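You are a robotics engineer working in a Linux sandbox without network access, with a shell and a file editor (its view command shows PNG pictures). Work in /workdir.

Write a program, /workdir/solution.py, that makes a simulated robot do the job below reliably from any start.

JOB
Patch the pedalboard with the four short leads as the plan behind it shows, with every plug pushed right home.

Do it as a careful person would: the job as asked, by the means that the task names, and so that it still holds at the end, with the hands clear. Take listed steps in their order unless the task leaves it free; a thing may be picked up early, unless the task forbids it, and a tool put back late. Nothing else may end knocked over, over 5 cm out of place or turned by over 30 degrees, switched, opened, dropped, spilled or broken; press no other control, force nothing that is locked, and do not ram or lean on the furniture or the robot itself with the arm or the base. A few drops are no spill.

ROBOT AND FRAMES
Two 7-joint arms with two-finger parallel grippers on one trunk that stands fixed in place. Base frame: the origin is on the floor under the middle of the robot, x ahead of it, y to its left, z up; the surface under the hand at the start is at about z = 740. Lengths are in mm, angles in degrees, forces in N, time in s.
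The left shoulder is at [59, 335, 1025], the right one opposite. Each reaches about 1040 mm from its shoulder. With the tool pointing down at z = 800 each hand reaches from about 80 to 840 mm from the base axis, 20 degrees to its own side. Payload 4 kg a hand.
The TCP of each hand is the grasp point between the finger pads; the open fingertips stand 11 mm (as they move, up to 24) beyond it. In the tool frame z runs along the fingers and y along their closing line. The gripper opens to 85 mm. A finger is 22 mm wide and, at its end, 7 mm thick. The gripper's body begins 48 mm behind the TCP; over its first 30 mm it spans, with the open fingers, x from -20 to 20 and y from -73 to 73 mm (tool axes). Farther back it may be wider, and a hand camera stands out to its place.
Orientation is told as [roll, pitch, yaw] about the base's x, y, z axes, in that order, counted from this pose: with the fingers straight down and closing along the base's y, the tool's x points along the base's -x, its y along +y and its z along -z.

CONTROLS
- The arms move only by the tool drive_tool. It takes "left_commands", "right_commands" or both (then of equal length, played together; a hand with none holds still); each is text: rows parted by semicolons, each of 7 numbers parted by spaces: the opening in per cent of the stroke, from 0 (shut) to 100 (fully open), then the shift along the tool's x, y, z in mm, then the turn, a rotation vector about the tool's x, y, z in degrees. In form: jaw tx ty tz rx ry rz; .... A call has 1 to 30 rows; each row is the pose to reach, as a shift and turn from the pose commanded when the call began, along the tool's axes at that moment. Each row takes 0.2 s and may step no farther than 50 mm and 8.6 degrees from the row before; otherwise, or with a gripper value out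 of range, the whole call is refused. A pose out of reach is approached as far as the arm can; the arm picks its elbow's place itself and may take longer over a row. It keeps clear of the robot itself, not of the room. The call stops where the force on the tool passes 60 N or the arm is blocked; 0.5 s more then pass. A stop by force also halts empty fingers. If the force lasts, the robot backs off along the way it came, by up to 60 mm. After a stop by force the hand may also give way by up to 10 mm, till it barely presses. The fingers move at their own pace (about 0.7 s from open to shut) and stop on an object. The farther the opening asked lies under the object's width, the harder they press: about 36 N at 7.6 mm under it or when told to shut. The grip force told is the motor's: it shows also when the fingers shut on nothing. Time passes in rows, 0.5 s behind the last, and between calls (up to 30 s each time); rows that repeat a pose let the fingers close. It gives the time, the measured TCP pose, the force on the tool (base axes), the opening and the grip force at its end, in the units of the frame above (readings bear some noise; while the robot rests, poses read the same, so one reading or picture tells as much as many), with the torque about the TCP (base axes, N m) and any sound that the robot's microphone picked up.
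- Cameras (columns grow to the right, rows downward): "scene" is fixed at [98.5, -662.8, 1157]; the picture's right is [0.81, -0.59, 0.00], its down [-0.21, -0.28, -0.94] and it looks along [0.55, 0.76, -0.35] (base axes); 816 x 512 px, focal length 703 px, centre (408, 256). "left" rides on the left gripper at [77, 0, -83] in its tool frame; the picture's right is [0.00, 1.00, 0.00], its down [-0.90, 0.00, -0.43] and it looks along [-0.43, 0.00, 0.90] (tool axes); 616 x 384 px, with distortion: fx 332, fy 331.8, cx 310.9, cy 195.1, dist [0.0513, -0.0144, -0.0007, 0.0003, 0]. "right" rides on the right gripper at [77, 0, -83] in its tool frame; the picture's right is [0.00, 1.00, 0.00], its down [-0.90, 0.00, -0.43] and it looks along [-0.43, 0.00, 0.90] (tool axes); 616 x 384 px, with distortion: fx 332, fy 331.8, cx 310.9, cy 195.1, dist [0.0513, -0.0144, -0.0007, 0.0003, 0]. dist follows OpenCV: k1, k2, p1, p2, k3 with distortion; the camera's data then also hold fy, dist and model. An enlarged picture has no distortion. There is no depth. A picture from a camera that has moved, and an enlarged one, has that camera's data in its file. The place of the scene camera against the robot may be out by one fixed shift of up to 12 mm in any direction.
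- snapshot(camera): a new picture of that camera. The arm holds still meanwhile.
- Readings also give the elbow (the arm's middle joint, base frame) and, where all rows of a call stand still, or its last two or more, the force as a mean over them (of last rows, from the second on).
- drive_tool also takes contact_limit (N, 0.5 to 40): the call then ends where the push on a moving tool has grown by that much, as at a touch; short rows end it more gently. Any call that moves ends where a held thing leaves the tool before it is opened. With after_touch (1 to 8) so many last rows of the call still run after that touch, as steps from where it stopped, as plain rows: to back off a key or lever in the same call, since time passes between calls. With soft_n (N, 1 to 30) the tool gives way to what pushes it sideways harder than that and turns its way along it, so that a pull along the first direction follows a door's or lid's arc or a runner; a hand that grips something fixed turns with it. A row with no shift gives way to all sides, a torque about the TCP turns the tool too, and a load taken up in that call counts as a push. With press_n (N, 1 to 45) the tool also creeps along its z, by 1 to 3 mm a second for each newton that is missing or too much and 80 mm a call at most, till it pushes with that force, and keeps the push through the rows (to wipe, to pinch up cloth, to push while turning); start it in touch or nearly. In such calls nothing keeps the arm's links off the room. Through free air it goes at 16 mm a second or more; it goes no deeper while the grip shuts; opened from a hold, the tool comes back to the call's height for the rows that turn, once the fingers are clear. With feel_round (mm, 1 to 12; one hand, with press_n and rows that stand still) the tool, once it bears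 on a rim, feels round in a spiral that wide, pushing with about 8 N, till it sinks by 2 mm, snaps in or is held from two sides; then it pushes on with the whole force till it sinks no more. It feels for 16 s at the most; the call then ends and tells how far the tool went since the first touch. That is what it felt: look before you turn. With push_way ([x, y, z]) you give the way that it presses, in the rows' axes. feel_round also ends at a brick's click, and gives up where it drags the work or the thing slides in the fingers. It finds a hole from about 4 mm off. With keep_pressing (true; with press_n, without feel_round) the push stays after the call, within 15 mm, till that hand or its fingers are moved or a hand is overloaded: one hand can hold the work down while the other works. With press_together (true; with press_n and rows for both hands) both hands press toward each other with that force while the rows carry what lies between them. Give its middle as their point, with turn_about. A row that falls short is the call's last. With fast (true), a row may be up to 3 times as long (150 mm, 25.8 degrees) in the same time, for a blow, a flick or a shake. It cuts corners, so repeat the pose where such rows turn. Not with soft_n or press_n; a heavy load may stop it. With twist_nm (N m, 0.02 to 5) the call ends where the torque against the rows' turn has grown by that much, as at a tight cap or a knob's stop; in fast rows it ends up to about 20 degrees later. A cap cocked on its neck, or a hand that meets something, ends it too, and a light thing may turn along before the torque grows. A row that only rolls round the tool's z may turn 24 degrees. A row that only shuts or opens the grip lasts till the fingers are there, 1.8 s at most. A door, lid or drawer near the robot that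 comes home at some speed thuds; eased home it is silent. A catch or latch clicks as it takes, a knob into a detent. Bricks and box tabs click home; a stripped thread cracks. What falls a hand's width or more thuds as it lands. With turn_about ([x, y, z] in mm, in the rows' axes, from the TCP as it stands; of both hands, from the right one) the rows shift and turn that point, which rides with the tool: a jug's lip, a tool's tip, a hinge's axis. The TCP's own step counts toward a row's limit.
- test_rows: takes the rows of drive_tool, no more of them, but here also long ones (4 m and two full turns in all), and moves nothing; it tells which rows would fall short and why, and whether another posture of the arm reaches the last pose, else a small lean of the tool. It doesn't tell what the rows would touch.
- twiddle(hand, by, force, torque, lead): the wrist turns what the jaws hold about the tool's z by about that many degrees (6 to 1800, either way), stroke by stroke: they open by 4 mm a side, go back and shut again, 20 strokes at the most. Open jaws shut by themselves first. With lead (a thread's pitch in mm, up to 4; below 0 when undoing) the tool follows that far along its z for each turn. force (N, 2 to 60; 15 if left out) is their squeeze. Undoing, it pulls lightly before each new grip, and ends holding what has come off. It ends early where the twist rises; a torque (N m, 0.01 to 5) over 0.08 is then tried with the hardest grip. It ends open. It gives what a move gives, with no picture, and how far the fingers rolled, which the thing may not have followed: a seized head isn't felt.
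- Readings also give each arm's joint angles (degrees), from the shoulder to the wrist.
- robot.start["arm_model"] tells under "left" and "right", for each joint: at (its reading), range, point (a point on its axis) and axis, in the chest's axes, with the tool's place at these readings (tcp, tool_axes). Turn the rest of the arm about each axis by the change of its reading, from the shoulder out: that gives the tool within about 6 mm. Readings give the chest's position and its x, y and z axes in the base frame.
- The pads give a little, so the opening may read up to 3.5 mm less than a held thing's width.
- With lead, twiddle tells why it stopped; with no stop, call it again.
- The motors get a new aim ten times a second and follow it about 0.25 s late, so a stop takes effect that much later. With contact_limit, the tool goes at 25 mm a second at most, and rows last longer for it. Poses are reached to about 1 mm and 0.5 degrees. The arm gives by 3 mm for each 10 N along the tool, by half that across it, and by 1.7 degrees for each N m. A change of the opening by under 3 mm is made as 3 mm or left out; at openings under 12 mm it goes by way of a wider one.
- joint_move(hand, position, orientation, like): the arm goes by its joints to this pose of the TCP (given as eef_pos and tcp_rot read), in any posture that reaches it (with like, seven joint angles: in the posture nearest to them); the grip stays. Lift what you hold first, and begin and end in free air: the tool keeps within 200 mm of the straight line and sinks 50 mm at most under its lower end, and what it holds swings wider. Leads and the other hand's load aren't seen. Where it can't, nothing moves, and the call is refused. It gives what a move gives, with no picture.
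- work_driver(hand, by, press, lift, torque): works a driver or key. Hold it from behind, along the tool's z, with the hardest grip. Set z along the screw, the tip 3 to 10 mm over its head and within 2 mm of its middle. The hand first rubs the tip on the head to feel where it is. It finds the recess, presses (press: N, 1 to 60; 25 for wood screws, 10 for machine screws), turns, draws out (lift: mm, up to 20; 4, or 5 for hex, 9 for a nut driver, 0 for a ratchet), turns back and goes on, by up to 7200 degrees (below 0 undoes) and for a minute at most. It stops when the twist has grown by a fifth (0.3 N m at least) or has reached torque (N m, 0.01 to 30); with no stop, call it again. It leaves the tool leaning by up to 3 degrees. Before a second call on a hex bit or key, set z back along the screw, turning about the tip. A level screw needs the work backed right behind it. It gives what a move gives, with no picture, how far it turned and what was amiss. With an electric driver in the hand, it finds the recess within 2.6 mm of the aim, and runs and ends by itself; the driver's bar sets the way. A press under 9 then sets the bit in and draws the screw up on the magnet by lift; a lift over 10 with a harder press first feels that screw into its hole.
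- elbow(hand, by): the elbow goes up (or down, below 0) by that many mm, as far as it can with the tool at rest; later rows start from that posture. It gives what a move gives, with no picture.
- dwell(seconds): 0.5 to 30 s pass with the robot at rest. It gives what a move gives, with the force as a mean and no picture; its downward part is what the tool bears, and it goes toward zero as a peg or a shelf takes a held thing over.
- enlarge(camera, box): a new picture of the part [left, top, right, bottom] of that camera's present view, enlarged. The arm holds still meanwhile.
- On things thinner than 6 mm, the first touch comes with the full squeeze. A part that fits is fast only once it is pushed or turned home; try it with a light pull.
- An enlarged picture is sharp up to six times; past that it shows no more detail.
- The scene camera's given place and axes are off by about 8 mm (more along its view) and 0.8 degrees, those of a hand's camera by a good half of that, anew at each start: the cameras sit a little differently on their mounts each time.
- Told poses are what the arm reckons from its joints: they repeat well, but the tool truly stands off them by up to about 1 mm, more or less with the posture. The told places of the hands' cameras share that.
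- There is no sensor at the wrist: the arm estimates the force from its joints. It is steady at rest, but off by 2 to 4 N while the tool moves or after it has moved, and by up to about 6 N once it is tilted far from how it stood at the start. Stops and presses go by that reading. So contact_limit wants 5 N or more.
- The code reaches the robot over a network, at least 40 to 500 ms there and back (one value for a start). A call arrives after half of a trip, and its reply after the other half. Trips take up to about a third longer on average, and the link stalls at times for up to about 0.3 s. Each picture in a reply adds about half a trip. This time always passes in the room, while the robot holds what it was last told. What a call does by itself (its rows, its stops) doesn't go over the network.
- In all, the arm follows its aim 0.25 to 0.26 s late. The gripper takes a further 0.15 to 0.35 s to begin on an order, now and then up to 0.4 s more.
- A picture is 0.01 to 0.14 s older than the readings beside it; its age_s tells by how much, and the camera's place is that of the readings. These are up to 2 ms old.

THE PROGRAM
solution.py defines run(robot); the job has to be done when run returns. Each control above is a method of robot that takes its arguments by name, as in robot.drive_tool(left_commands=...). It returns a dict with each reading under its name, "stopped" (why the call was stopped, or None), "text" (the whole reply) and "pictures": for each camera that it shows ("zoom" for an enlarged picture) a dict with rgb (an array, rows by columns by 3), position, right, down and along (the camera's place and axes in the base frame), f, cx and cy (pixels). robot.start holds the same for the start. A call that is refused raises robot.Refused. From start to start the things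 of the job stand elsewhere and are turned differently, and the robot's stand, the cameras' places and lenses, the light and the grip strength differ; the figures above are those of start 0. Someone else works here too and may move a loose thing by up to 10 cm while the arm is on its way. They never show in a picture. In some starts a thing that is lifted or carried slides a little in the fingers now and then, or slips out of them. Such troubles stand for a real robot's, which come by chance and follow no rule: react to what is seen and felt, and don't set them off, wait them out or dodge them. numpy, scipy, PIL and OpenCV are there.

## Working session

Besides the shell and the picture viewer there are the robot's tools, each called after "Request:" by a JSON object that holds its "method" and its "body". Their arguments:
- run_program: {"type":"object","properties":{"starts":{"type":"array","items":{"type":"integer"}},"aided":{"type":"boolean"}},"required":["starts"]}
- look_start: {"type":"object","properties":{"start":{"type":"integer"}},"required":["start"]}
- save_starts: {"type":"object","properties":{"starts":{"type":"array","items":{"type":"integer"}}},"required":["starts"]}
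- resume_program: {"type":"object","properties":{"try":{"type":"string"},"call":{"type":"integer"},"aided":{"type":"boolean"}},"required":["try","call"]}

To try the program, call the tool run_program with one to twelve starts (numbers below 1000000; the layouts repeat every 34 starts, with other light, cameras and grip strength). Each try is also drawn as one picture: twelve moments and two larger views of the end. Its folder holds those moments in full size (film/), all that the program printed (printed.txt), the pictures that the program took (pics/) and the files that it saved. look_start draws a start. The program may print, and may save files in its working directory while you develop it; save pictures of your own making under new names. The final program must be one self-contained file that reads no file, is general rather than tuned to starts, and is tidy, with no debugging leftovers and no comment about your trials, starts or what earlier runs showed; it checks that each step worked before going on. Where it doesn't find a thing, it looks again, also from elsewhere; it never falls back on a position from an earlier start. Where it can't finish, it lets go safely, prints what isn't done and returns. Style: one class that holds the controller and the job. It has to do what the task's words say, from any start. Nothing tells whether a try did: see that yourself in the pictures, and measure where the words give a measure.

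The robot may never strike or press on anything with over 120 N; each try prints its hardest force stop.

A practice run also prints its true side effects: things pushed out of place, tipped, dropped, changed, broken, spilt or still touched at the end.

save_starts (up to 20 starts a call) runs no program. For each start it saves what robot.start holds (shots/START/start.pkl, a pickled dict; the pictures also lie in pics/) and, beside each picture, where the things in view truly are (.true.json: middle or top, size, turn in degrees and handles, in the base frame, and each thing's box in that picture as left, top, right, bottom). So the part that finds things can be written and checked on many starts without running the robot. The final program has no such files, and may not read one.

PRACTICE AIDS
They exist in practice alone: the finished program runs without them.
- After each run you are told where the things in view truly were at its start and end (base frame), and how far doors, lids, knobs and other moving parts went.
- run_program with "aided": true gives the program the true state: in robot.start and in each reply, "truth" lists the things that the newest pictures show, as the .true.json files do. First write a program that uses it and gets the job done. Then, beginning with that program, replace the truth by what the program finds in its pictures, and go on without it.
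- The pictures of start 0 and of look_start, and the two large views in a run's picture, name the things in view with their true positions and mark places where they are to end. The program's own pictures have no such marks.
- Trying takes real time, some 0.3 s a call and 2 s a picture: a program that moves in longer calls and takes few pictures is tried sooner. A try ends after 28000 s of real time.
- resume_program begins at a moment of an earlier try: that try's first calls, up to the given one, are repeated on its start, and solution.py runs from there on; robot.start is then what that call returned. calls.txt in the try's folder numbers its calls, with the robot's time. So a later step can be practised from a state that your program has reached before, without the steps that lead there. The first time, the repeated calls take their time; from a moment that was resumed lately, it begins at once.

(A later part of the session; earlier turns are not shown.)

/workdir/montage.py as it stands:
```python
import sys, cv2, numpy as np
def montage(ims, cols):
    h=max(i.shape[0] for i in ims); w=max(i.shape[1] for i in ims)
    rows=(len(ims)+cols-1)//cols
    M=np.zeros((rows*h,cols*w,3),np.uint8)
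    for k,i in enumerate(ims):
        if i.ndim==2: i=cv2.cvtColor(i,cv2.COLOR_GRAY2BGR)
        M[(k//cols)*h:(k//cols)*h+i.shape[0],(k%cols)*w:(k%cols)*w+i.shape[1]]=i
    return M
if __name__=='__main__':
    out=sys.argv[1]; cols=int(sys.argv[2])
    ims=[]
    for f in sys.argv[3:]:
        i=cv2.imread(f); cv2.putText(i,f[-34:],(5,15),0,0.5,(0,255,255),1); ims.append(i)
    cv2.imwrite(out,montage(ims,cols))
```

```bash
cd /workdir && ls && ls src runs && cat src/a_geom.py src/b_board.py dev.py base.py
```

```text
base.py
cam.py
dev.py
montage.py
pics
runs
shots
solution.py
src
start0
v
runs:
003_start0
004_start0
005_start0
006_start0
007_start0
008_start12
008_start14
008_start33
008_start9

src:
a_geom.py
b_board.py
"""Patch a pedalboard with four short leads, as the plan behind it shows."""

import cv2
import numpy as np
from scipy.optimize import least_squares, minimize
from scipy.spatial.transform import Rotation

UP = np.array([0.0, 0.0, 1.0])
TOOL_DOWN = np.diag([-1.0, 1.0, -1.0])
SIDE = {"left": 1, "right": -1}
OTHER = {"left": "right", "right": "left"}

# The board's frame lies midway between the sockets: x into the pedals, y left, z up.
SOCKET_HEIGHT = 40.0
PEDAL_Y = (171.0, 57.0, -57.0, -171.0)
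PEDAL_HALF_WIDTH, PEDAL_DEPTH, PEDAL_FOOT, PEDAL_TOP = 47.0, 120.0, -20.0, 25.0
SOCKETS = np.array([[0.0, y + dy, 0.0] for y in PEDAL_Y for dy in (24, -24)])
HOLE_RADIUS, NUT_RADIUS = 3.7, 6.8

# Hue (degrees) and least chroma in the plane of log(R/G) and log(B/G).
COLOURS = {"red": (-5, 0.55), "yellow": (-80, 0.7), "green": (-147, 0.45),
           "purple": (60, 0.4), "orange": (-66, 0.8), "blue": (144, 0.5)}


def turn(axes, angles):
    return Rotation.from_euler(axes, angles, degrees=True).as_matrix()


def unit(vector):
    return vector / np.linalg.norm(vector, axis=-1, keepdims=True)


def grid(*axes):
    """All combinations of the given values, one in each row."""
    return np.stack(np.meshgrid(*axes, indexing="ij"), -1).reshape(-1, len(axes)).astype(float)


def place(poses, points):
    """Points of a level frame in the base frame, for poses (x, y, z, yaw)."""
    poses = np.asarray(poses, float)[..., None, :]
    points = np.atleast_2d(points)
    cos, sin = np.cos(np.radians(poses[..., 3])), np.sin(np.radians(poses[..., 3]))
    x, y, z = points[..., 0], points[..., 1], points[..., 2]
    return poses[..., :3] + np.stack([cos * x - sin * y, sin * x + cos * y, z + 0 * cos], -1)


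def within(pose, points):
    """Base-frame points in the level frame (x, y, z, yaw)."""
    return (np.asarray(points, float) - pose[:3]) @ turn("z", pose[3])


# ---------------------------------------------------------------- pictures

def make_view(picture, hand):
    """A picture as an ideal pinhole view, with its camera as the robot tells it."""
    focal = np.array([picture["f"], picture.get("fy", picture["f"])], float)
    centre = np.array([picture["cx"], picture["cy"]], float) - 0.5
    rgb = np.ascontiguousarray(picture["rgb"])
    if picture.get("dist") is not None:
        matrix = np.array([[focal[0], 0, centre[0]], [0, focal[1], centre[1]], [0, 0, 1]])
        maps = cv2.initUndistortRectifyMap(matrix, np.array(picture["dist"], float), None, matrix,
                                           rgb.shape[1::-1], cv2.CV_32FC1)
        rgb = cv2.remap(rgb, *maps, cv2.INTER_CUBIC, borderMode=cv2.BORDER_REPLICATE)
    axes = np.array([picture["right"], picture["down"], picture["along"]], float).T
    return {"rgb": rgb.astype(np.float32), "focal": focal, "centre": centre, "hand": hand,
            "eye": np.array(picture["position"], float), "axes": axes, "maps": {}}


def remount(view, mount):
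    """The view with its camera shifted (mm) and turned (degrees) in its own axes."""
    twist = Rotation.from_rotvec(mount[3:], degrees=True).as_matrix()
    return dict(view, eye=view["eye"] + view["axes"] @ mount[:3], axes=view["axes"] @ twist)


def project(view, points):
    local = (points - view["eye"]) @ view["axes"]
    return local[..., :2] / np.maximum(local[..., 2:], 1e-3) * view["focal"] + view["centre"]


def in_picture(view, points, border=0):
    pixels = project(view, points)
    size = np.array(view["rgb"].shape[1::-1])
    return ((pixels >= border) & (pixels <= size - 1 - border)).all(-1)


def read_pixels(image, pixels):
    """Interpolated values of an image at any array of pixels; zero outside it."""
    flat = np.clip(pixels.reshape(-1, 2), -9, 9999).astype(np.float32)
    padded = np.concatenate([flat, np.zeros((-len(flat) % 512, 2), np.float32)])
    values = cv2.remap(image, padded.reshape(-1, 512, 2), None, cv2.INTER_LINEAR)
    return values.reshape(len(padded), -1)[:len(flat)].reshape(pixels.shape[:-1] + image.shape[2:])


def sample(view, image, points):
    return read_pixels(image, project(view, points))


def colour_map(view, name):
    """How surely each pixel has the named colour, from 0 to 1."""
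    if name not in view["maps"]:
        log = np.log(cv2.GaussianBlur(view["rgb"], (0, 0), 0.7) + 8)
        a, b = log[..., 0] - log[..., 1], log[..., 2] - log[..., 1]
        hue, least = COLOURS[name]
        off = np.abs((np.degrees(np.arctan2(b, a)) - hue + 180) % 360 - 180)
        strong = np.clip((np.hypot(a, b) - least) / 0.3 + 0.5, 0, 1)
        view["maps"][name] = (strong * np.clip((32 - off) / 12, 0, 1)).astype(np.float32)
    return view["maps"][name]


# ---------------------------------------------------------------- the board

def socket_response(view, board, socket, reach):
    """How much the face looks like a dark hole in a ring, round where a socket should be."""
    step = 0.25
    ring = np.arange(-NUT_RADIUS, NUT_RADIUS + step, step)
    ring -= ring.mean()
    radius = np.hypot(*np.meshgrid(ring, ring))
    mask = (radius <= NUT_RADIUS).astype(np.float32)
    template = np.clip((radius - HOLE_RADIUS) / 1.2 + 0.5, 0, 1).astype(np.float32)
    shifts = np.arange(-reach, reach + step / 2, step)
    span = np.arange(len(shifts) + len(ring) - 1) * step
    span -= span.mean()
    points = place(board, SOCKETS[socket] + grid([0], span, span))
    patch = sample(view, np.sqrt(view["rgb"].max(2)), points).reshape(len(span), -1)
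    match = cv2.matchTemplate(patch, template, cv2.TM_CCOEFF_NORMED, mask=mask)
    return np.clip(np.nan_to_num(match), -1, 1), shifts


def find_sockets(view, board, sockets, reach, least=0.72):
    """The pixels of those empty sockets that the view shows clearly."""
    sockets = [s for s in sockets if in_picture(view, place(board, SOCKETS[s]), 4)[0]]
    found = {}
    if not sockets:
        return found
    responses, shifts = zip(*(socket_response(view, board, s, reach) for s in sockets))
    shifts = shifts[0]
    total = sum(cv2.dilate(np.maximum(r, 0), np.ones((9, 9))) ** 3 for r in responses)
    i, j = np.unravel_index(total.argmax(), total.shape)
    near = np.hypot(*np.meshgrid(shifts - shifts[i], shifts - shifts[j], indexing="ij")) < 4
    for socket, response in zip(sockets, responses):
        best = response[near].max()
        if best > least:
            weight = np.where(near, np.maximum(response - best + 0.06, 0), 0)
            offset = np.array([0, weight.sum(1) @ shifts, weight.sum(0) @ shifts]) / weight.sum()
            found[socket] = project(view, place(board, SOCKETS[socket] + offset))[0]
    return found

import glob, pickle, numpy as np
src=''.join(open(f).read() for f in sorted(glob.glob('/workdir/src/[a-d]_*.py')))
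exec(src)
from montage import montage
np.set_printoptions(precision=2,suppress=True,linewidth=200)
import numpy as np, cv2, time
from scipy.spatial.transform import Rotation as Rot
R0=np.diag([-1.,1,-1])
def rpy(r,p,y): return Rot.from_euler('xyz',[r,p,y],degrees=True).as_matrix()@R0
class B:
    def __init__(s,robot):
        s.r=robot; s.st=robot.start; s.jaw={'left':100,'right':100}
    def pose(s,h): return np.array(s.st[h+'_eef_pos'],float), rpy(*s.st[h+'_tcp_rot'])
    def rows(s,h,p,R,jaw=None,step=40,ang=8,n=None):
        p0,Ra=s.pose(h)
        d=Ra.T@(np.array(p,float)-p0); w=Rot.from_matrix(Ra.T@R).as_rotvec(degrees=True)
        n=n or int(max(1,np.ceil(np.linalg.norm(d)/step),np.ceil(np.linalg.norm(w)/ang)))
        if jaw is not None: s.jaw[h]=jaw
        return [[s.jaw[h],*(d*k/n),*(w*k/n)] for k in range(1,n+1)]
    def drive(s,h,rows,**kw):
        t=';'.join(' '.join('%.3f'%v for v in r) for r in rows)
        s.st=s.r.drive_tool(**{h+'_commands':t},**kw); return s.st
    def go(s,h,p,R,jaw=None,step=40,ang=8,hold=0,**kw):
        r=s.rows(h,p,R,jaw,step,ang)
        return s.drive(h,r+[r[-1]]*hold,**kw)
    def show(s,h,tag=''):
        st=s.st
        print(tag,h,'t',st['time_s'],st[h+'_eef_pos'],st[h+'_tcp_rot'],'F',st[h+'_contact_force'],'T',st[h+'_ft_torque'],'open',st[h+'_opening'],st[h+'_gripper_force'],st['stopped'])
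def things(r):
    t=r['truth']; return t['things'] if isinstance(t,dict) else t
def tr(r,*names): print('   ',[(t['name'][:8],t['centre'],t.get('yaw'),t.get('tilt')) for t in things(r) if any(n in t['name'] for n in names)])
def extra(b): 
    e=[l for l in b.st['text'].split('\n') if not l.startswith(('left_','right_','chest','time','left joints','right joints'))]
    if e: print('   ',e)
```

```bash
cd /workdir && cat solution.py && cat cam.py montage.py && ls v | head -80
```

```text
import numpy as np, cv2, time
from scipy.spatial.transform import Rotation as Rot
R0=np.diag([-1.,1,-1])
def rpy(r,p,y): return Rot.from_euler('xyz',[r,p,y],degrees=True).as_matrix()@R0
class B:
    def __init__(s,robot):
        s.r=robot; s.st=robot.start; s.jaw={'left':100,'right':100}
    def pose(s,h): return np.array(s.st[h+'_eef_pos'],float), rpy(*s.st[h+'_tcp_rot'])
    def rows(s,h,p,R,jaw=None,step=40,ang=8,n=None):
        p0,Ra=s.pose(h)
        d=Ra.T@(np.array(p,float)-p0); w=Rot.from_matrix(Ra.T@R).as_rotvec(degrees=True)
        n=n or int(max(1,np.ceil(np.linalg.norm(d)/step),np.ceil(np.linalg.norm(w)/ang)))
        if jaw is not None: s.jaw[h]=jaw
        return [[s.jaw[h],*(d*k/n),*(w*k/n)] for k in range(1,n+1)]
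    def drive(s,h,rows,**kw):
        t=';'.join(' '.join('%.3f'%v for v in r) for r in rows)
        s.st=s.r.drive_tool(**{h+'_commands':t},**kw); return s.st
    def go(s,h,p,R,jaw=None,step=40,ang=8,hold=0,**kw):
        r=s.rows(h,p,R,jaw,step,ang)
        return s.drive(h,r+[r[-1]]*hold,**kw)
    def show(s,h,tag=''):
        st=s.st
        print(tag,h,'t',st['time_s'],st[h+'_eef_pos'],st[h+'_tcp_rot'],'F',st[h+'_contact_force'],'T',st[h+'_ft_torque'],'open',st[h+'_opening'],st[h+'_gripper_force'],st['stopped'])
def things(r):
    t=r['truth']; return t['things'] if isinstance(t,dict) else t
def tr(r,*names): print('   ',[(t['name'][:8],t['centre'],t.get('yaw'),t.get('tilt')) for t in things(r) if any(n in t['name'] for n in names)])
def extra(b): 
    e=[l for l in b.st['text'].split('\n') if not l.startswith(('left_','right_','chest','time','left joints','right joints'))]
    if e: print('   ',e)
import pickle
def hand(yaw,pitch,roll=0): return Rot.from_euler('ZXY',[yaw,roll,pitch],degrees=True).as_matrix()@R0
def run(robot):
    b=B(robot); data=[]
    def snap(h,tag):
        r=robot.snapshot(camera=h); data.append((tag,h,r['pictures'][h],b.pose(h),things(r))); return r
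    for h,s in (('left',1),('right',-1)):
        b.st=robot.joint_move(hand=h,position=[470,s*170,1050],orientation=[0,0,0],like=[-11,28,-48,82,22,80,143]); b.show(h); print(b.st[h+'_joint angles'])
    for h in ('left','right'): snap(h,'over')
    bd=None
    b.go('right',[380,-320,1000],hand(0,0))
    b.go('left',[560,30,1100],hand(0,0))
    r=snap('left','top')
    bd=[t for d in data for t in d[4] if t['name']=='pedalboard']
    print(bd[:1])
    bd=bd[0]; O=np.array([bd['centre'][0]-70,bd['centre'][1],740.])
    for h,s in (('left',1),('right',-1)):
        for k,(p,yaw,pitch,roll) in enumerate([((-70,140,130),0,-25,0),((-80,130,90),90,-10,0),((-70,60,110),45,-20,0),((-60,90,110),-15,-15,35),((-90,-20,150),0,-25,10),((-90,90,230),0,0,0)]):
            b.go(h,O+np.array(p)*[1,s,1],hand(s*yaw,pitch,-s*roll),hold=1); b.show(h); print(b.st[h+'_joint angles'])
            snap(h,'cal%d'%k)
        b.go(h,[380,s*320,1000],hand(0,0))
    pickle.dump((bd,[(d[0],d[1],{k:v for k,v in d[2].items()},d[3],d[4]) for d in data]),open('data.pkl','wb'))
import numpy as np, cv2, json
def load(f):
    f=f.replace('.png','').replace('.json','')
    p=json.load(open(f+'.json')); p={k:(np.array(v,float) if isinstance(v,list) else v) for k,v in p.items()}
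    p['rgb']=cv2.imread(f+'.png')[...,::-1].copy(); return p
def proj(p,P):
    d=np.asarray(P,float)-p['position']; z=d@p['along']; x=d@p['right']/z; y=d@p['down']/z
    if 'dist' in p:
        k1,k2,p1,p2,k3=p['dist']; r=x*x+y*y; g=1+k1*r+k2*r*r+k3*r**3
        x,y=x*g+2*p1*x*y+p2*(r+2*x*x), y*g+p1*(r+2*y*y)+2*p2*x*y
    return np.stack([x*p['f']+p['cx'],y*p.get('fy',p['f'])+p['cy']],-1)
def ray(p,uv):
    K=np.array([[p['f'],0,p['cx']],[0,p.get('fy',p['f']),p['cy']],[0,0,1]])
    q=cv2.undistortPoints(np.array(uv,float).reshape(-1,1,2),K,np.array(p.get('dist',np.zeros(5)),float)).reshape(-1,2)
    d=q[:,:1]*p['right']+q[:,1:]*p['down']+p['along']; d/=np.linalg.norm(d,axis=1)[:,None]
    return d.reshape(np.shape(uv)[:-1]+(3,))
def warp(p,P):
    q=proj(p,P).astype('f'); return cv2.remap(p['rgb'],q[...,0],q[...,1],cv2.INTER_CUBIC)
def tri(obs):
    A=np.zeros((3,3)); b=np.zeros(3)
    for p,uv in obs:
        d=ray(p,uv); M=np.eye(3)-np.outer(d,d); A+=M; b+=M@p['position']
    return np.linalg.solve(A,b)
import sys, cv2, numpy as np
def montage(ims, cols):
    h=max(i.shape[0] for i in ims); w=max(i.shape[1] for i in ims)
    rows=(len(ims)+cols-1)//cols
    M=np.zeros((rows*h,cols*w,3),np.uint8)
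    for k,i in enumerate(ims):
        if i.ndim==2: i=cv2.cvtColor(i,cv2.COLOR_GRAY2BGR)
        M[(k//cols)*h:(k//cols)*h+i.shape[0],(k%cols)*w:(k%cols)*w+i.shape[1]]=i
    return M
if __name__=='__main__':
    out=sys.argv[1]; cols=int(sys.argv[2])
    ims=[]
    for f in sys.argv[3:]:
        i=cv2.imread(f); cv2.putText(i,f[-34:],(5,15),0,0.5,(0,255,255),1); ims.append(i)
    cv2.imwrite(out,montage(ims,cols))
a.png
b.png
c.png
```

View /workdir/start0/pics/000_scene.png

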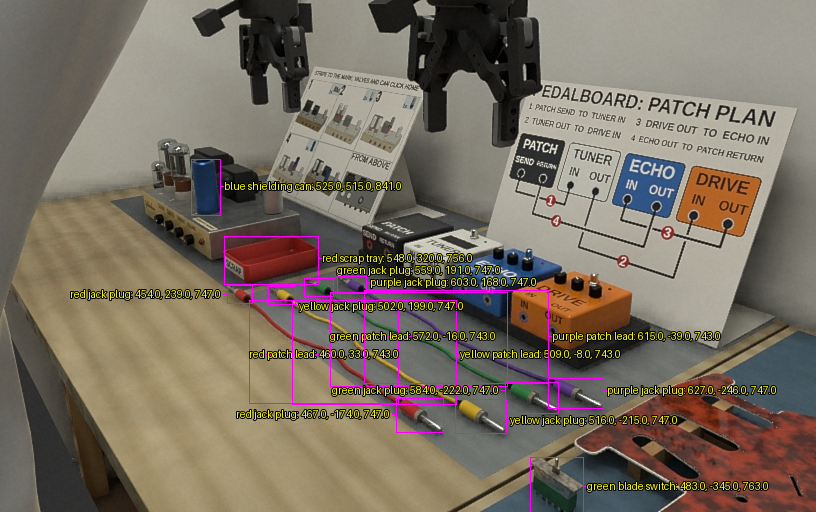

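```bash
cd /workdir && ls runs/008_start9 runs/008_start9/pics && python3 montage.py v/a.png 3 runs/008_start{9,12}/pics/00[0-9]_*.png 2>/dev/null; ls runs/007_start0 runs/007_start0/pics; cat runs/007_start0/printed.txt | head -60
```

```text
runs/008_start9:
calls.txt
data.pkl
film
film.png
pics
printed.txt
solution.py

runs/008_start9/pics:
000_left.json
000_left.png
000_right.json
000_right.png
000_scene.json
000_scene.png
003_left.json
003_left.png
004_right.json
004_right.png
008_left.json
008_left.png
010_left.json
010_left.png
013_left.json
013_left.png
015_left.json
015_left.png
018_left.json
018_left.png
020_left.json
020_left.png
022_left.json
022_left.png
026_right.json
026_right.png
029_right.json
029_right.png
031_right.json
031_right.png
034_right.json
034_right.png
036_right.json
036_right.png
038_right.json
038_right.png
runs/007_start0:
calls.txt
film
film.png
pics
printed.txt
solution.py

runs/007_start0/pics:
023_zoom.json
023_zoom.png
027_zoom.json
027_zoom.png
029_zoom.json
029_zoom.png
032_zoom.json
032_zoom.png
034_zoom.json
034_zoom.png
037_zoom.json
037_zoom.png
039_zoom.json
039_zoom.png
042_zoom.json
042_zoom.png
047_left.json
047_left.png
 left t 30.0 [615.3, 217.5, 800.3] [0.0, -10.1, -0.1] F [-0.4, 0.5, -1.3] T [-0.25, -0.31, 0.18] open 13.9 36.1 None
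['stopped', 'text', 'time_s', 'left_eef_pos', 'left_tcp_rot', 'left_contact_force', 'left_mean force', 'left_ft_torque', 'left_opening', 'left_gripper_force', 'left_joint angles', 'left_elbow', 'right_eef_pos', 'right_tcp_rot', 'right_contact_force', 'right_mean force', 'right_still pressing with', 'right_ft_torque', 'right_opening', 'right_gripper_force', 'right_joint angles', 'right_elbow', 'chest position', 'chest axes', 'truth', 'pictures']
8 left t 33.6 [639.1, 217.2, 801.1] [0.9, -9.2, -0.8] F [-3.6, 1.0, 0.7] T [-0.02, -0.34, 0.06] open 13.9 35.2 None
    [('purple j', [654.0, 218.0, 782.0], 110.0, 89), ('purple j', [613.0, -109.0, 747.0], -156.0, 90), ('pedalboa', [741.0, 22.0, 781.0], -90.0, 0)]
12 left t 36.8 [639.8, 217.5, 801.3] [1.0, -8.8, -0.9] F [-11.5, 1.6, 0.4] T [-0.01, -0.35, 0.15] open 13.9 36.3 None
    [('purple j', [655.0, 218.0, 782.0], 116.0, 89), ('purple j', [613.0, -109.0, 747.0], -156.0, 90), ('pedalboa', [741.0, 22.0, 781.0], -90.0, 0)]
16 left t 39.8 [640.0, 217.5, 801.5] [1.1, -8.4, -0.9] F [-15.8, 1.3, 0.6] T [0.0, -0.29, 0.17] open 13.9 35.5 None
    [('purple j', [655.0, 218.0, 782.0], 119.0, 88), ('purple j', [613.0, -109.0, 747.0], -156.0, 90), ('pedalboa', [741.0, 22.0, 781.0], -90.0, 0)]
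20 left t 42.9 [642.5, 217.6, 800.9] [1.1, -8.3, -1.0] F [-20.0, 2.1, 1.2] T [0.0, -0.3, 0.12] open 13.9 35.8 None
    [('purple j', [657.0, 218.0, 781.0], 110.0, 89), ('purple j', [613.0, -109.0, 747.0], -156.0, 90), ('pedalboa', [741.0, 22.0, 781.0], -90.0, 0)]
25 left t 45.9 [654.5, 217.5, 801.2] [0.3, -6.3, -1.0] F [-23.7, 3.0, 1.4] T [-0.23, 0.15, 0.21] open 13.9 35.7 None
    ['heard: snap']
    [('purple j', [668.0, 218.0, 781.0], 116.0, 89), ('purple j', [613.0, -109.0, 747.0], -156.0, 90), ('pedalboa', [742.0, 22.0, 781.0], -90.0, 0)]
30 left t 48.9 [664.5, 219.2, 800.5] [0.3, -5.8, -1.5] F [-29.3, 3.1, 1.4] T [-0.18, 0.07, 0.11] open 13.9 35.7 None
    [('purple j', [678.0, 219.0, 781.0], 92.0, 90), ('purple j', [612.0, -108.0, 747.0], -162.0, 90), ('pedalboa', [747.0, 22.0, 781.0], -92.0, 0)]
35 left t 52.0 [669.4, 219.3, 801.1] [0.5, -4.1, -1.9] F [-33.9, 2.3, 3.7] T [-0.06, 0.4, 0.05] open 13.9 36.7 None
    [('purple j', [682.0, 219.0, 781.0], 106.0, 89), ('purple j', [612.0, -107.0, 747.0], -163.0, 90), ('pedalboa', [749.0, 22.0, 781.0], -92.0, 0)]
['stopped', 'text', 'time_s', 'left_eef_pos', 'left_tcp_rot', 'left_contact_force', 'left_mean force', 'left_ft_torque', 'left_opening', 'left_gripper_force', 'left_joint angles', 'left_elbow', 'right_eef_pos', 'right_tcp_rot', 'right_contact_force', 'right_mean force', 'right_still pressing with', 'right_ft_torque', 'right_opening', 'right_gripper_force', 'right_joint angles', 'right_elbow', "left joints allow a turn about the tool's z of", 'chest position', 'chest axes', 'truth', 'pictures']
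 left t 53.5 [669.5, 219.3, 801.0] [0.7, -4.1, -2.0] F [-33.7, 2.0, 3.0] T [-0.04, 0.38, 0.05] open 13.9 36.0 None
 left t 56.3 [669.3, 219.4, 800.9] [0.7, -4.3, -2.0] F [-0.4, 0.5, -0.6] T [-0.02, 0.05, 0.06] open 29.6 0.0 None
 left t 58.9 [682.4, 220.3, 866.0] [0.3, -6.3, -1.5] F [0.0, 0.7, -0.5] T [0.04, 0.02, 0.05] open 29.6 0.0 None
    [('purple j', [685.0, 220.0, 781.0], 92.0, 90), ('purple j', [611.0, -106.0, 747.0], -164.0, 90), ('pedalboa', [751.0, 22.0, 781.0], -93.0, 0)]
[0.2, 0, 0] [-0.4  0.2 -0.4] [0.3, -6.3, -1.5]
[0.2, 0, 0] [ 0.   0.  -0.1] [0.3, -6.3, -1.5]
[0.5, 0, 0] [0.9 0.1 0.5] [0.3, -6.3, -1.5]
[1, 0, 0] [ 0.8  0.2 -0.4] [0.3, -6.3, -1.5]
[-0.2, 0, 0] [0.  0.  0.1] [0.3, -6.4, -1.5]
[-0.5, 0, 0] [0. 0. 0.] [0.3, -6.3, -1.5]
[-1, 0, 0] [-1.7 -0.5 -0.2] [0.4, -6.3, -1.5]
[0, 0.2, 0] [0.1 0.  0.2] [0.3, -6.3, -1.5]
[0, 0.2, 0] [ 0.   0.  -0.1] [0.3, -6.3, -1.5]
[0, 0.5, 0] [0.2 0.6 0.9] [0.3, -6.4, -1.5]
[0, -0.2, 0] [ 0.   0.  -0.1] [0.3, -6.3, -1.5]
[0, -0.5, 0] [ 0.3 -0.8 -0.7] [0.3, -6.4, -1.5]
[0, -1, 0] [-0.1  0.  -0.1] [0.3, -6.3, -1.5]
[0, 0, 0.2] [0.1 0.  0. ] [0.3, -6.3, -1.5]
[0, 0, 0.5] [-0.5 -0.6  1.1] [0.3, -6.3, -1.5]
[0, 0, -0.2] [0.1 0.1 0.1] [0.3, -6.4, -1.5]
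[0, 0, -0.5] [ 0.   0.3 -1. ] [0.3, -6.4, -1.4]
[0, 0, -1] [ 0.3 -0.2 -1.2] [0.3, -6.3, -1.4]
[5, 0, 0] [ 4.4 -0.5  0.2] [0.3, -6.3, -1.5]
[5, 0, 0] [ 4.8 -0.1 -0.3] [0.3, -6.3, -1.5]
[5, 0, 0] [5.1 0.3 0.3] [0.3, -6.3, -1.5]
[-5, 0, 0] [-4.5  0.3  0. ] [0.4, -6.4, -1.5]
[-5, 0, 0] [-5.3  0.1  0.4] [0.3, -6.4, -1.5]
[-5, 0, 0] [-4.9  0.   0. ] [0.4, -6.4, -1.5]
```

```bash
cd /workdir && python3 montage.py v/a.png 3 runs/008_start9/pics/{003_left,004_right,008_left,010_left,013_left,015_left,018_left,020_left,022_left}.png; cat runs/007_start0/solution.py | tail -60
```

```text
import numpy as np, cv2, time
from scipy.spatial.transform import Rotation as Rot
R0=np.diag([-1.,1,-1])
def rpy(r,p,y): return Rot.from_euler('xyz',[r,p,y],degrees=True).as_matrix()@R0
class B:
    def __init__(s,robot):
        s.r=robot; s.st=robot.start; s.jaw={'left':100,'right':100}
    def pose(s,h): return np.array(s.st[h+'_eef_pos'],float), rpy(*s.st[h+'_tcp_rot'])
    def rows(s,h,p,R,jaw=None,step=40,ang=8,n=None):
        p0,Ra=s.pose(h)
        d=Ra.T@(np.array(p,float)-p0); w=Rot.from_matrix(Ra.T@R).as_rotvec(degrees=True)
        n=n or int(max(1,np.ceil(np.linalg.norm(d)/step),np.ceil(np.linalg.norm(w)/ang)))
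        if jaw is not None: s.jaw[h]=jaw
        return [[s.jaw[h],*(d*k/n),*(w*k/n)] for k in range(1,n+1)]
    def drive(s,h,rows,**kw):
        t=';'.join(' '.join('%.3f'%v for v in r) for r in rows)
        s.st=s.r.drive_tool(**{h+'_commands':t},**kw); return s.st
    def go(s,h,p,R,jaw=None,step=40,ang=8,hold=0,**kw):
        r=s.rows(h,p,R,jaw,step,ang)
        return s.drive(h,r+[r[-1]]*hold,**kw)
    def show(s,h,tag=''):
        st=s.st
        print(tag,h,'t',st['time_s'],st[h+'_eef_pos'],st[h+'_tcp_rot'],'F',st[h+'_contact_force'],'T',st[h+'_ft_torque'],'open',st[h+'_opening'],st[h+'_gripper_force'],st['stopped'])
def things(r):
    t=r['truth']; return t['things'] if isinstance(t,dict) else t
def tr(r,*names): print('   ',[(t['name'][:8],t['centre'],t.get('yaw'),t.get('tilt')) for t in things(r) if any(n in t['name'] for n in names)])
def extra(b): 
    e=[l for l in b.st['text'].split('\n') if not l.startswith(('left_','right_','chest','time','left joints','right joints'))]
    if e: print('   ',e)
def run(robot):
    b=B(robot); h='left'
    b.st=robot.dwell(seconds=0.5); b.show(h); print(list(b.st))
    R=b.pose(h)[1]
    d=R.T@[1,0,0]
    for f,n in ((8,15),(12,10),(16,10),(20,10),(25,10),(30,10),(35,10)):
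        b.drive(h,[[0,0,0,0,0,0,0]]*n,press_n=f,push_way=list(d),soft_n=2); b.show(h,f); extra(b)
        r=robot.enlarge(camera=h,box=[230,200,390,384]); tr(r,'purple jack','pedal')
    print(list(b.st))
    b.st=robot.dwell(seconds=0.5); b.show(h)
    b.drive(h,[[35,0,0,0,0,0,0]]*2); b.jaw[h]=35; b.show(h)
    b.drive(h,[[35,0,0,-i,0,0,0] for i in (5,10,20,40,60,60)]); b.show(h)
    r=robot.snapshot(camera=h); tr(r,'purple jack','pedal')
    # small steps
    for dd in ([.2,0,0],[.2,0,0],[.5,0,0],[1,0,0],[-.2,0,0],[-.5,0,0],[-1,0,0],[0,.2,0],[0,.2,0],[0,.5,0],[0,-.2,0],[0,-.5,0],[0,-1,0],[0,0,.2],[0,0,.5],[0,0,-.2],[0,0,-.5],[0,0,-1],[5,0,0],[5,0,0],[5,0,0],[-5,0,0],[-5,0,0],[-5,0,0]):
        p0,R=b.pose(h)
        b.drive(h,[[35,*(R.T@dd),0,0,0]]*2); print(dd,(b.pose(h)[0]-p0).round(1),b.st[h+'_tcp_rot'])
```

View /workdir/v/a.png

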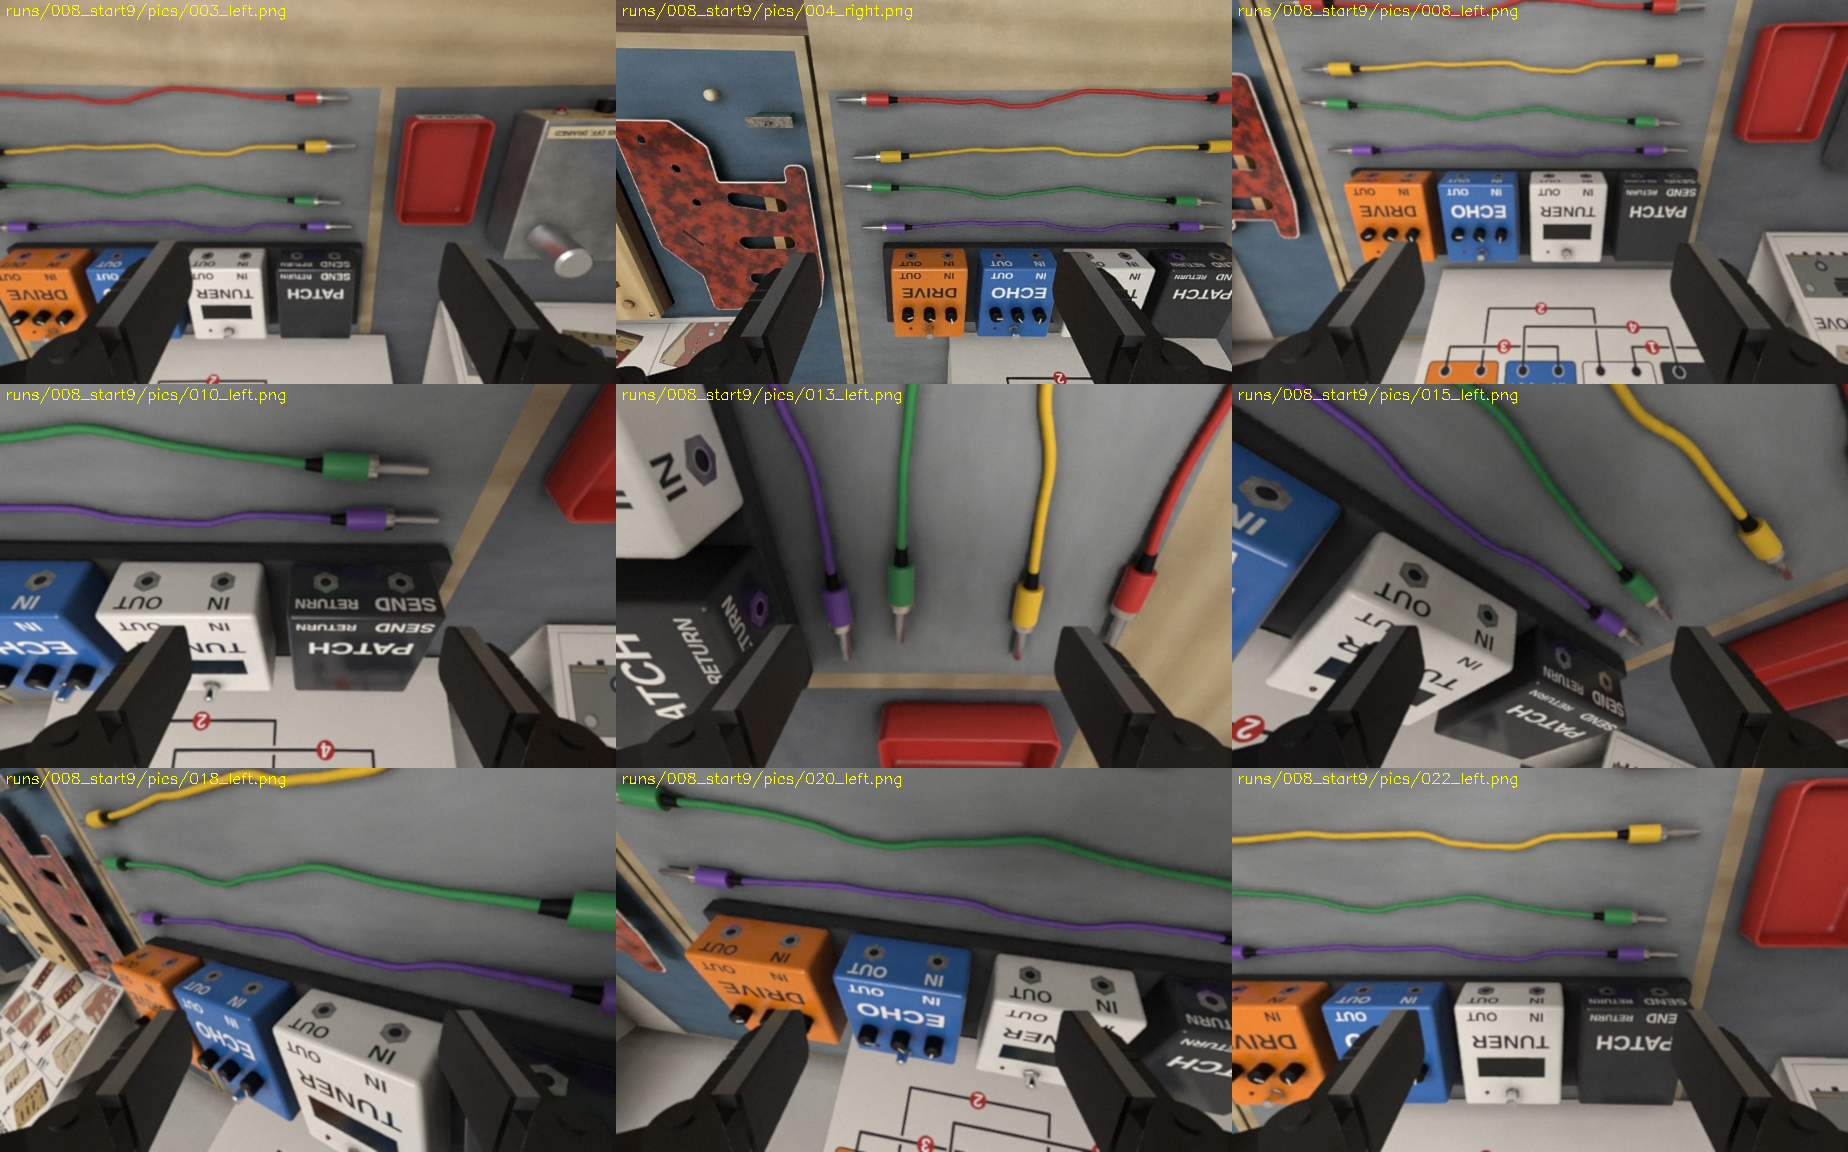

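```bash
cd /workdir && ls runs/00[3456]_start0/pics/*.png; python3 montage.py v/a.png 3 runs/005_start0/pics/*zoom.png runs/007_start0/pics/0{23,27,34,37}_zoom.png
```

```text
runs/003_start0/pics/000_left.png
runs/003_start0/pics/000_right.png
runs/003_start0/pics/000_scene.png
runs/003_start0/pics/002_right.png
runs/003_start0/pics/003_zoom.png
runs/003_start0/pics/006_right.png
runs/003_start0/pics/007_zoom.png
runs/003_start0/pics/009_right.png
runs/003_start0/pics/010_zoom.png
runs/003_start0/pics/013_right.png
runs/003_start0/pics/015_zoom.png
runs/003_start0/pics/017_left.png
runs/003_start0/pics/018_zoom.png
runs/004_start0/pics/000_left.png
runs/004_start0/pics/000_right.png
runs/004_start0/pics/000_scene.png
runs/004_start0/pics/002_right.png
runs/004_start0/pics/004_right.png
runs/004_start0/pics/007_right.png
runs/004_start0/pics/009_right.png
runs/004_start0/pics/013_left.png
runs/004_start0/pics/015_left.png
runs/004_start0/pics/017_left.png
runs/004_start0/pics/020_left.png
runs/005_start0/pics/000_left.png
runs/005_start0/pics/000_right.png
runs/005_start0/pics/000_scene.png
runs/005_start0/pics/005_left.png
runs/005_start0/pics/007_left.png
runs/005_start0/pics/008_zoom.png
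runs/005_start0/pics/010_zoom.png
runs/005_start0/pics/011_scene.png
runs/005_start0/pics/014_left.png
runs/005_start0/pics/015_zoom.png
runs/005_start0/pics/017_scene.png
runs/005_start0/pics/019_right.png
runs/005_start0/pics/020_zoom.png
runs/005_start0/pics/023_zoom.png
runs/005_start0/pics/025_zoom.png
runs/005_start0/pics/027_zoom.png
runs/005_start0/pics/030_zoom.png
runs/005_start0/pics/032_zoom.png
runs/005_start0/pics/035_zoom.png
runs/005_start0/pics/036_zoom.png
runs/005_start0/pics/039_left.png
runs/005_start0/pics/040_zoom.png
runs/006_start0/pics/000_left.png
runs/006_start0/pics/000_right.png
runs/006_start0/pics/000_scene.png
runs/006_start0/pics/020_right.png
runs/006_start0/pics/021_scene.png
runs/006_start0/pics/022_zoom.png
runs/006_start0/pics/043_zoom.png
runs/006_start0/pics/046_left.png
```

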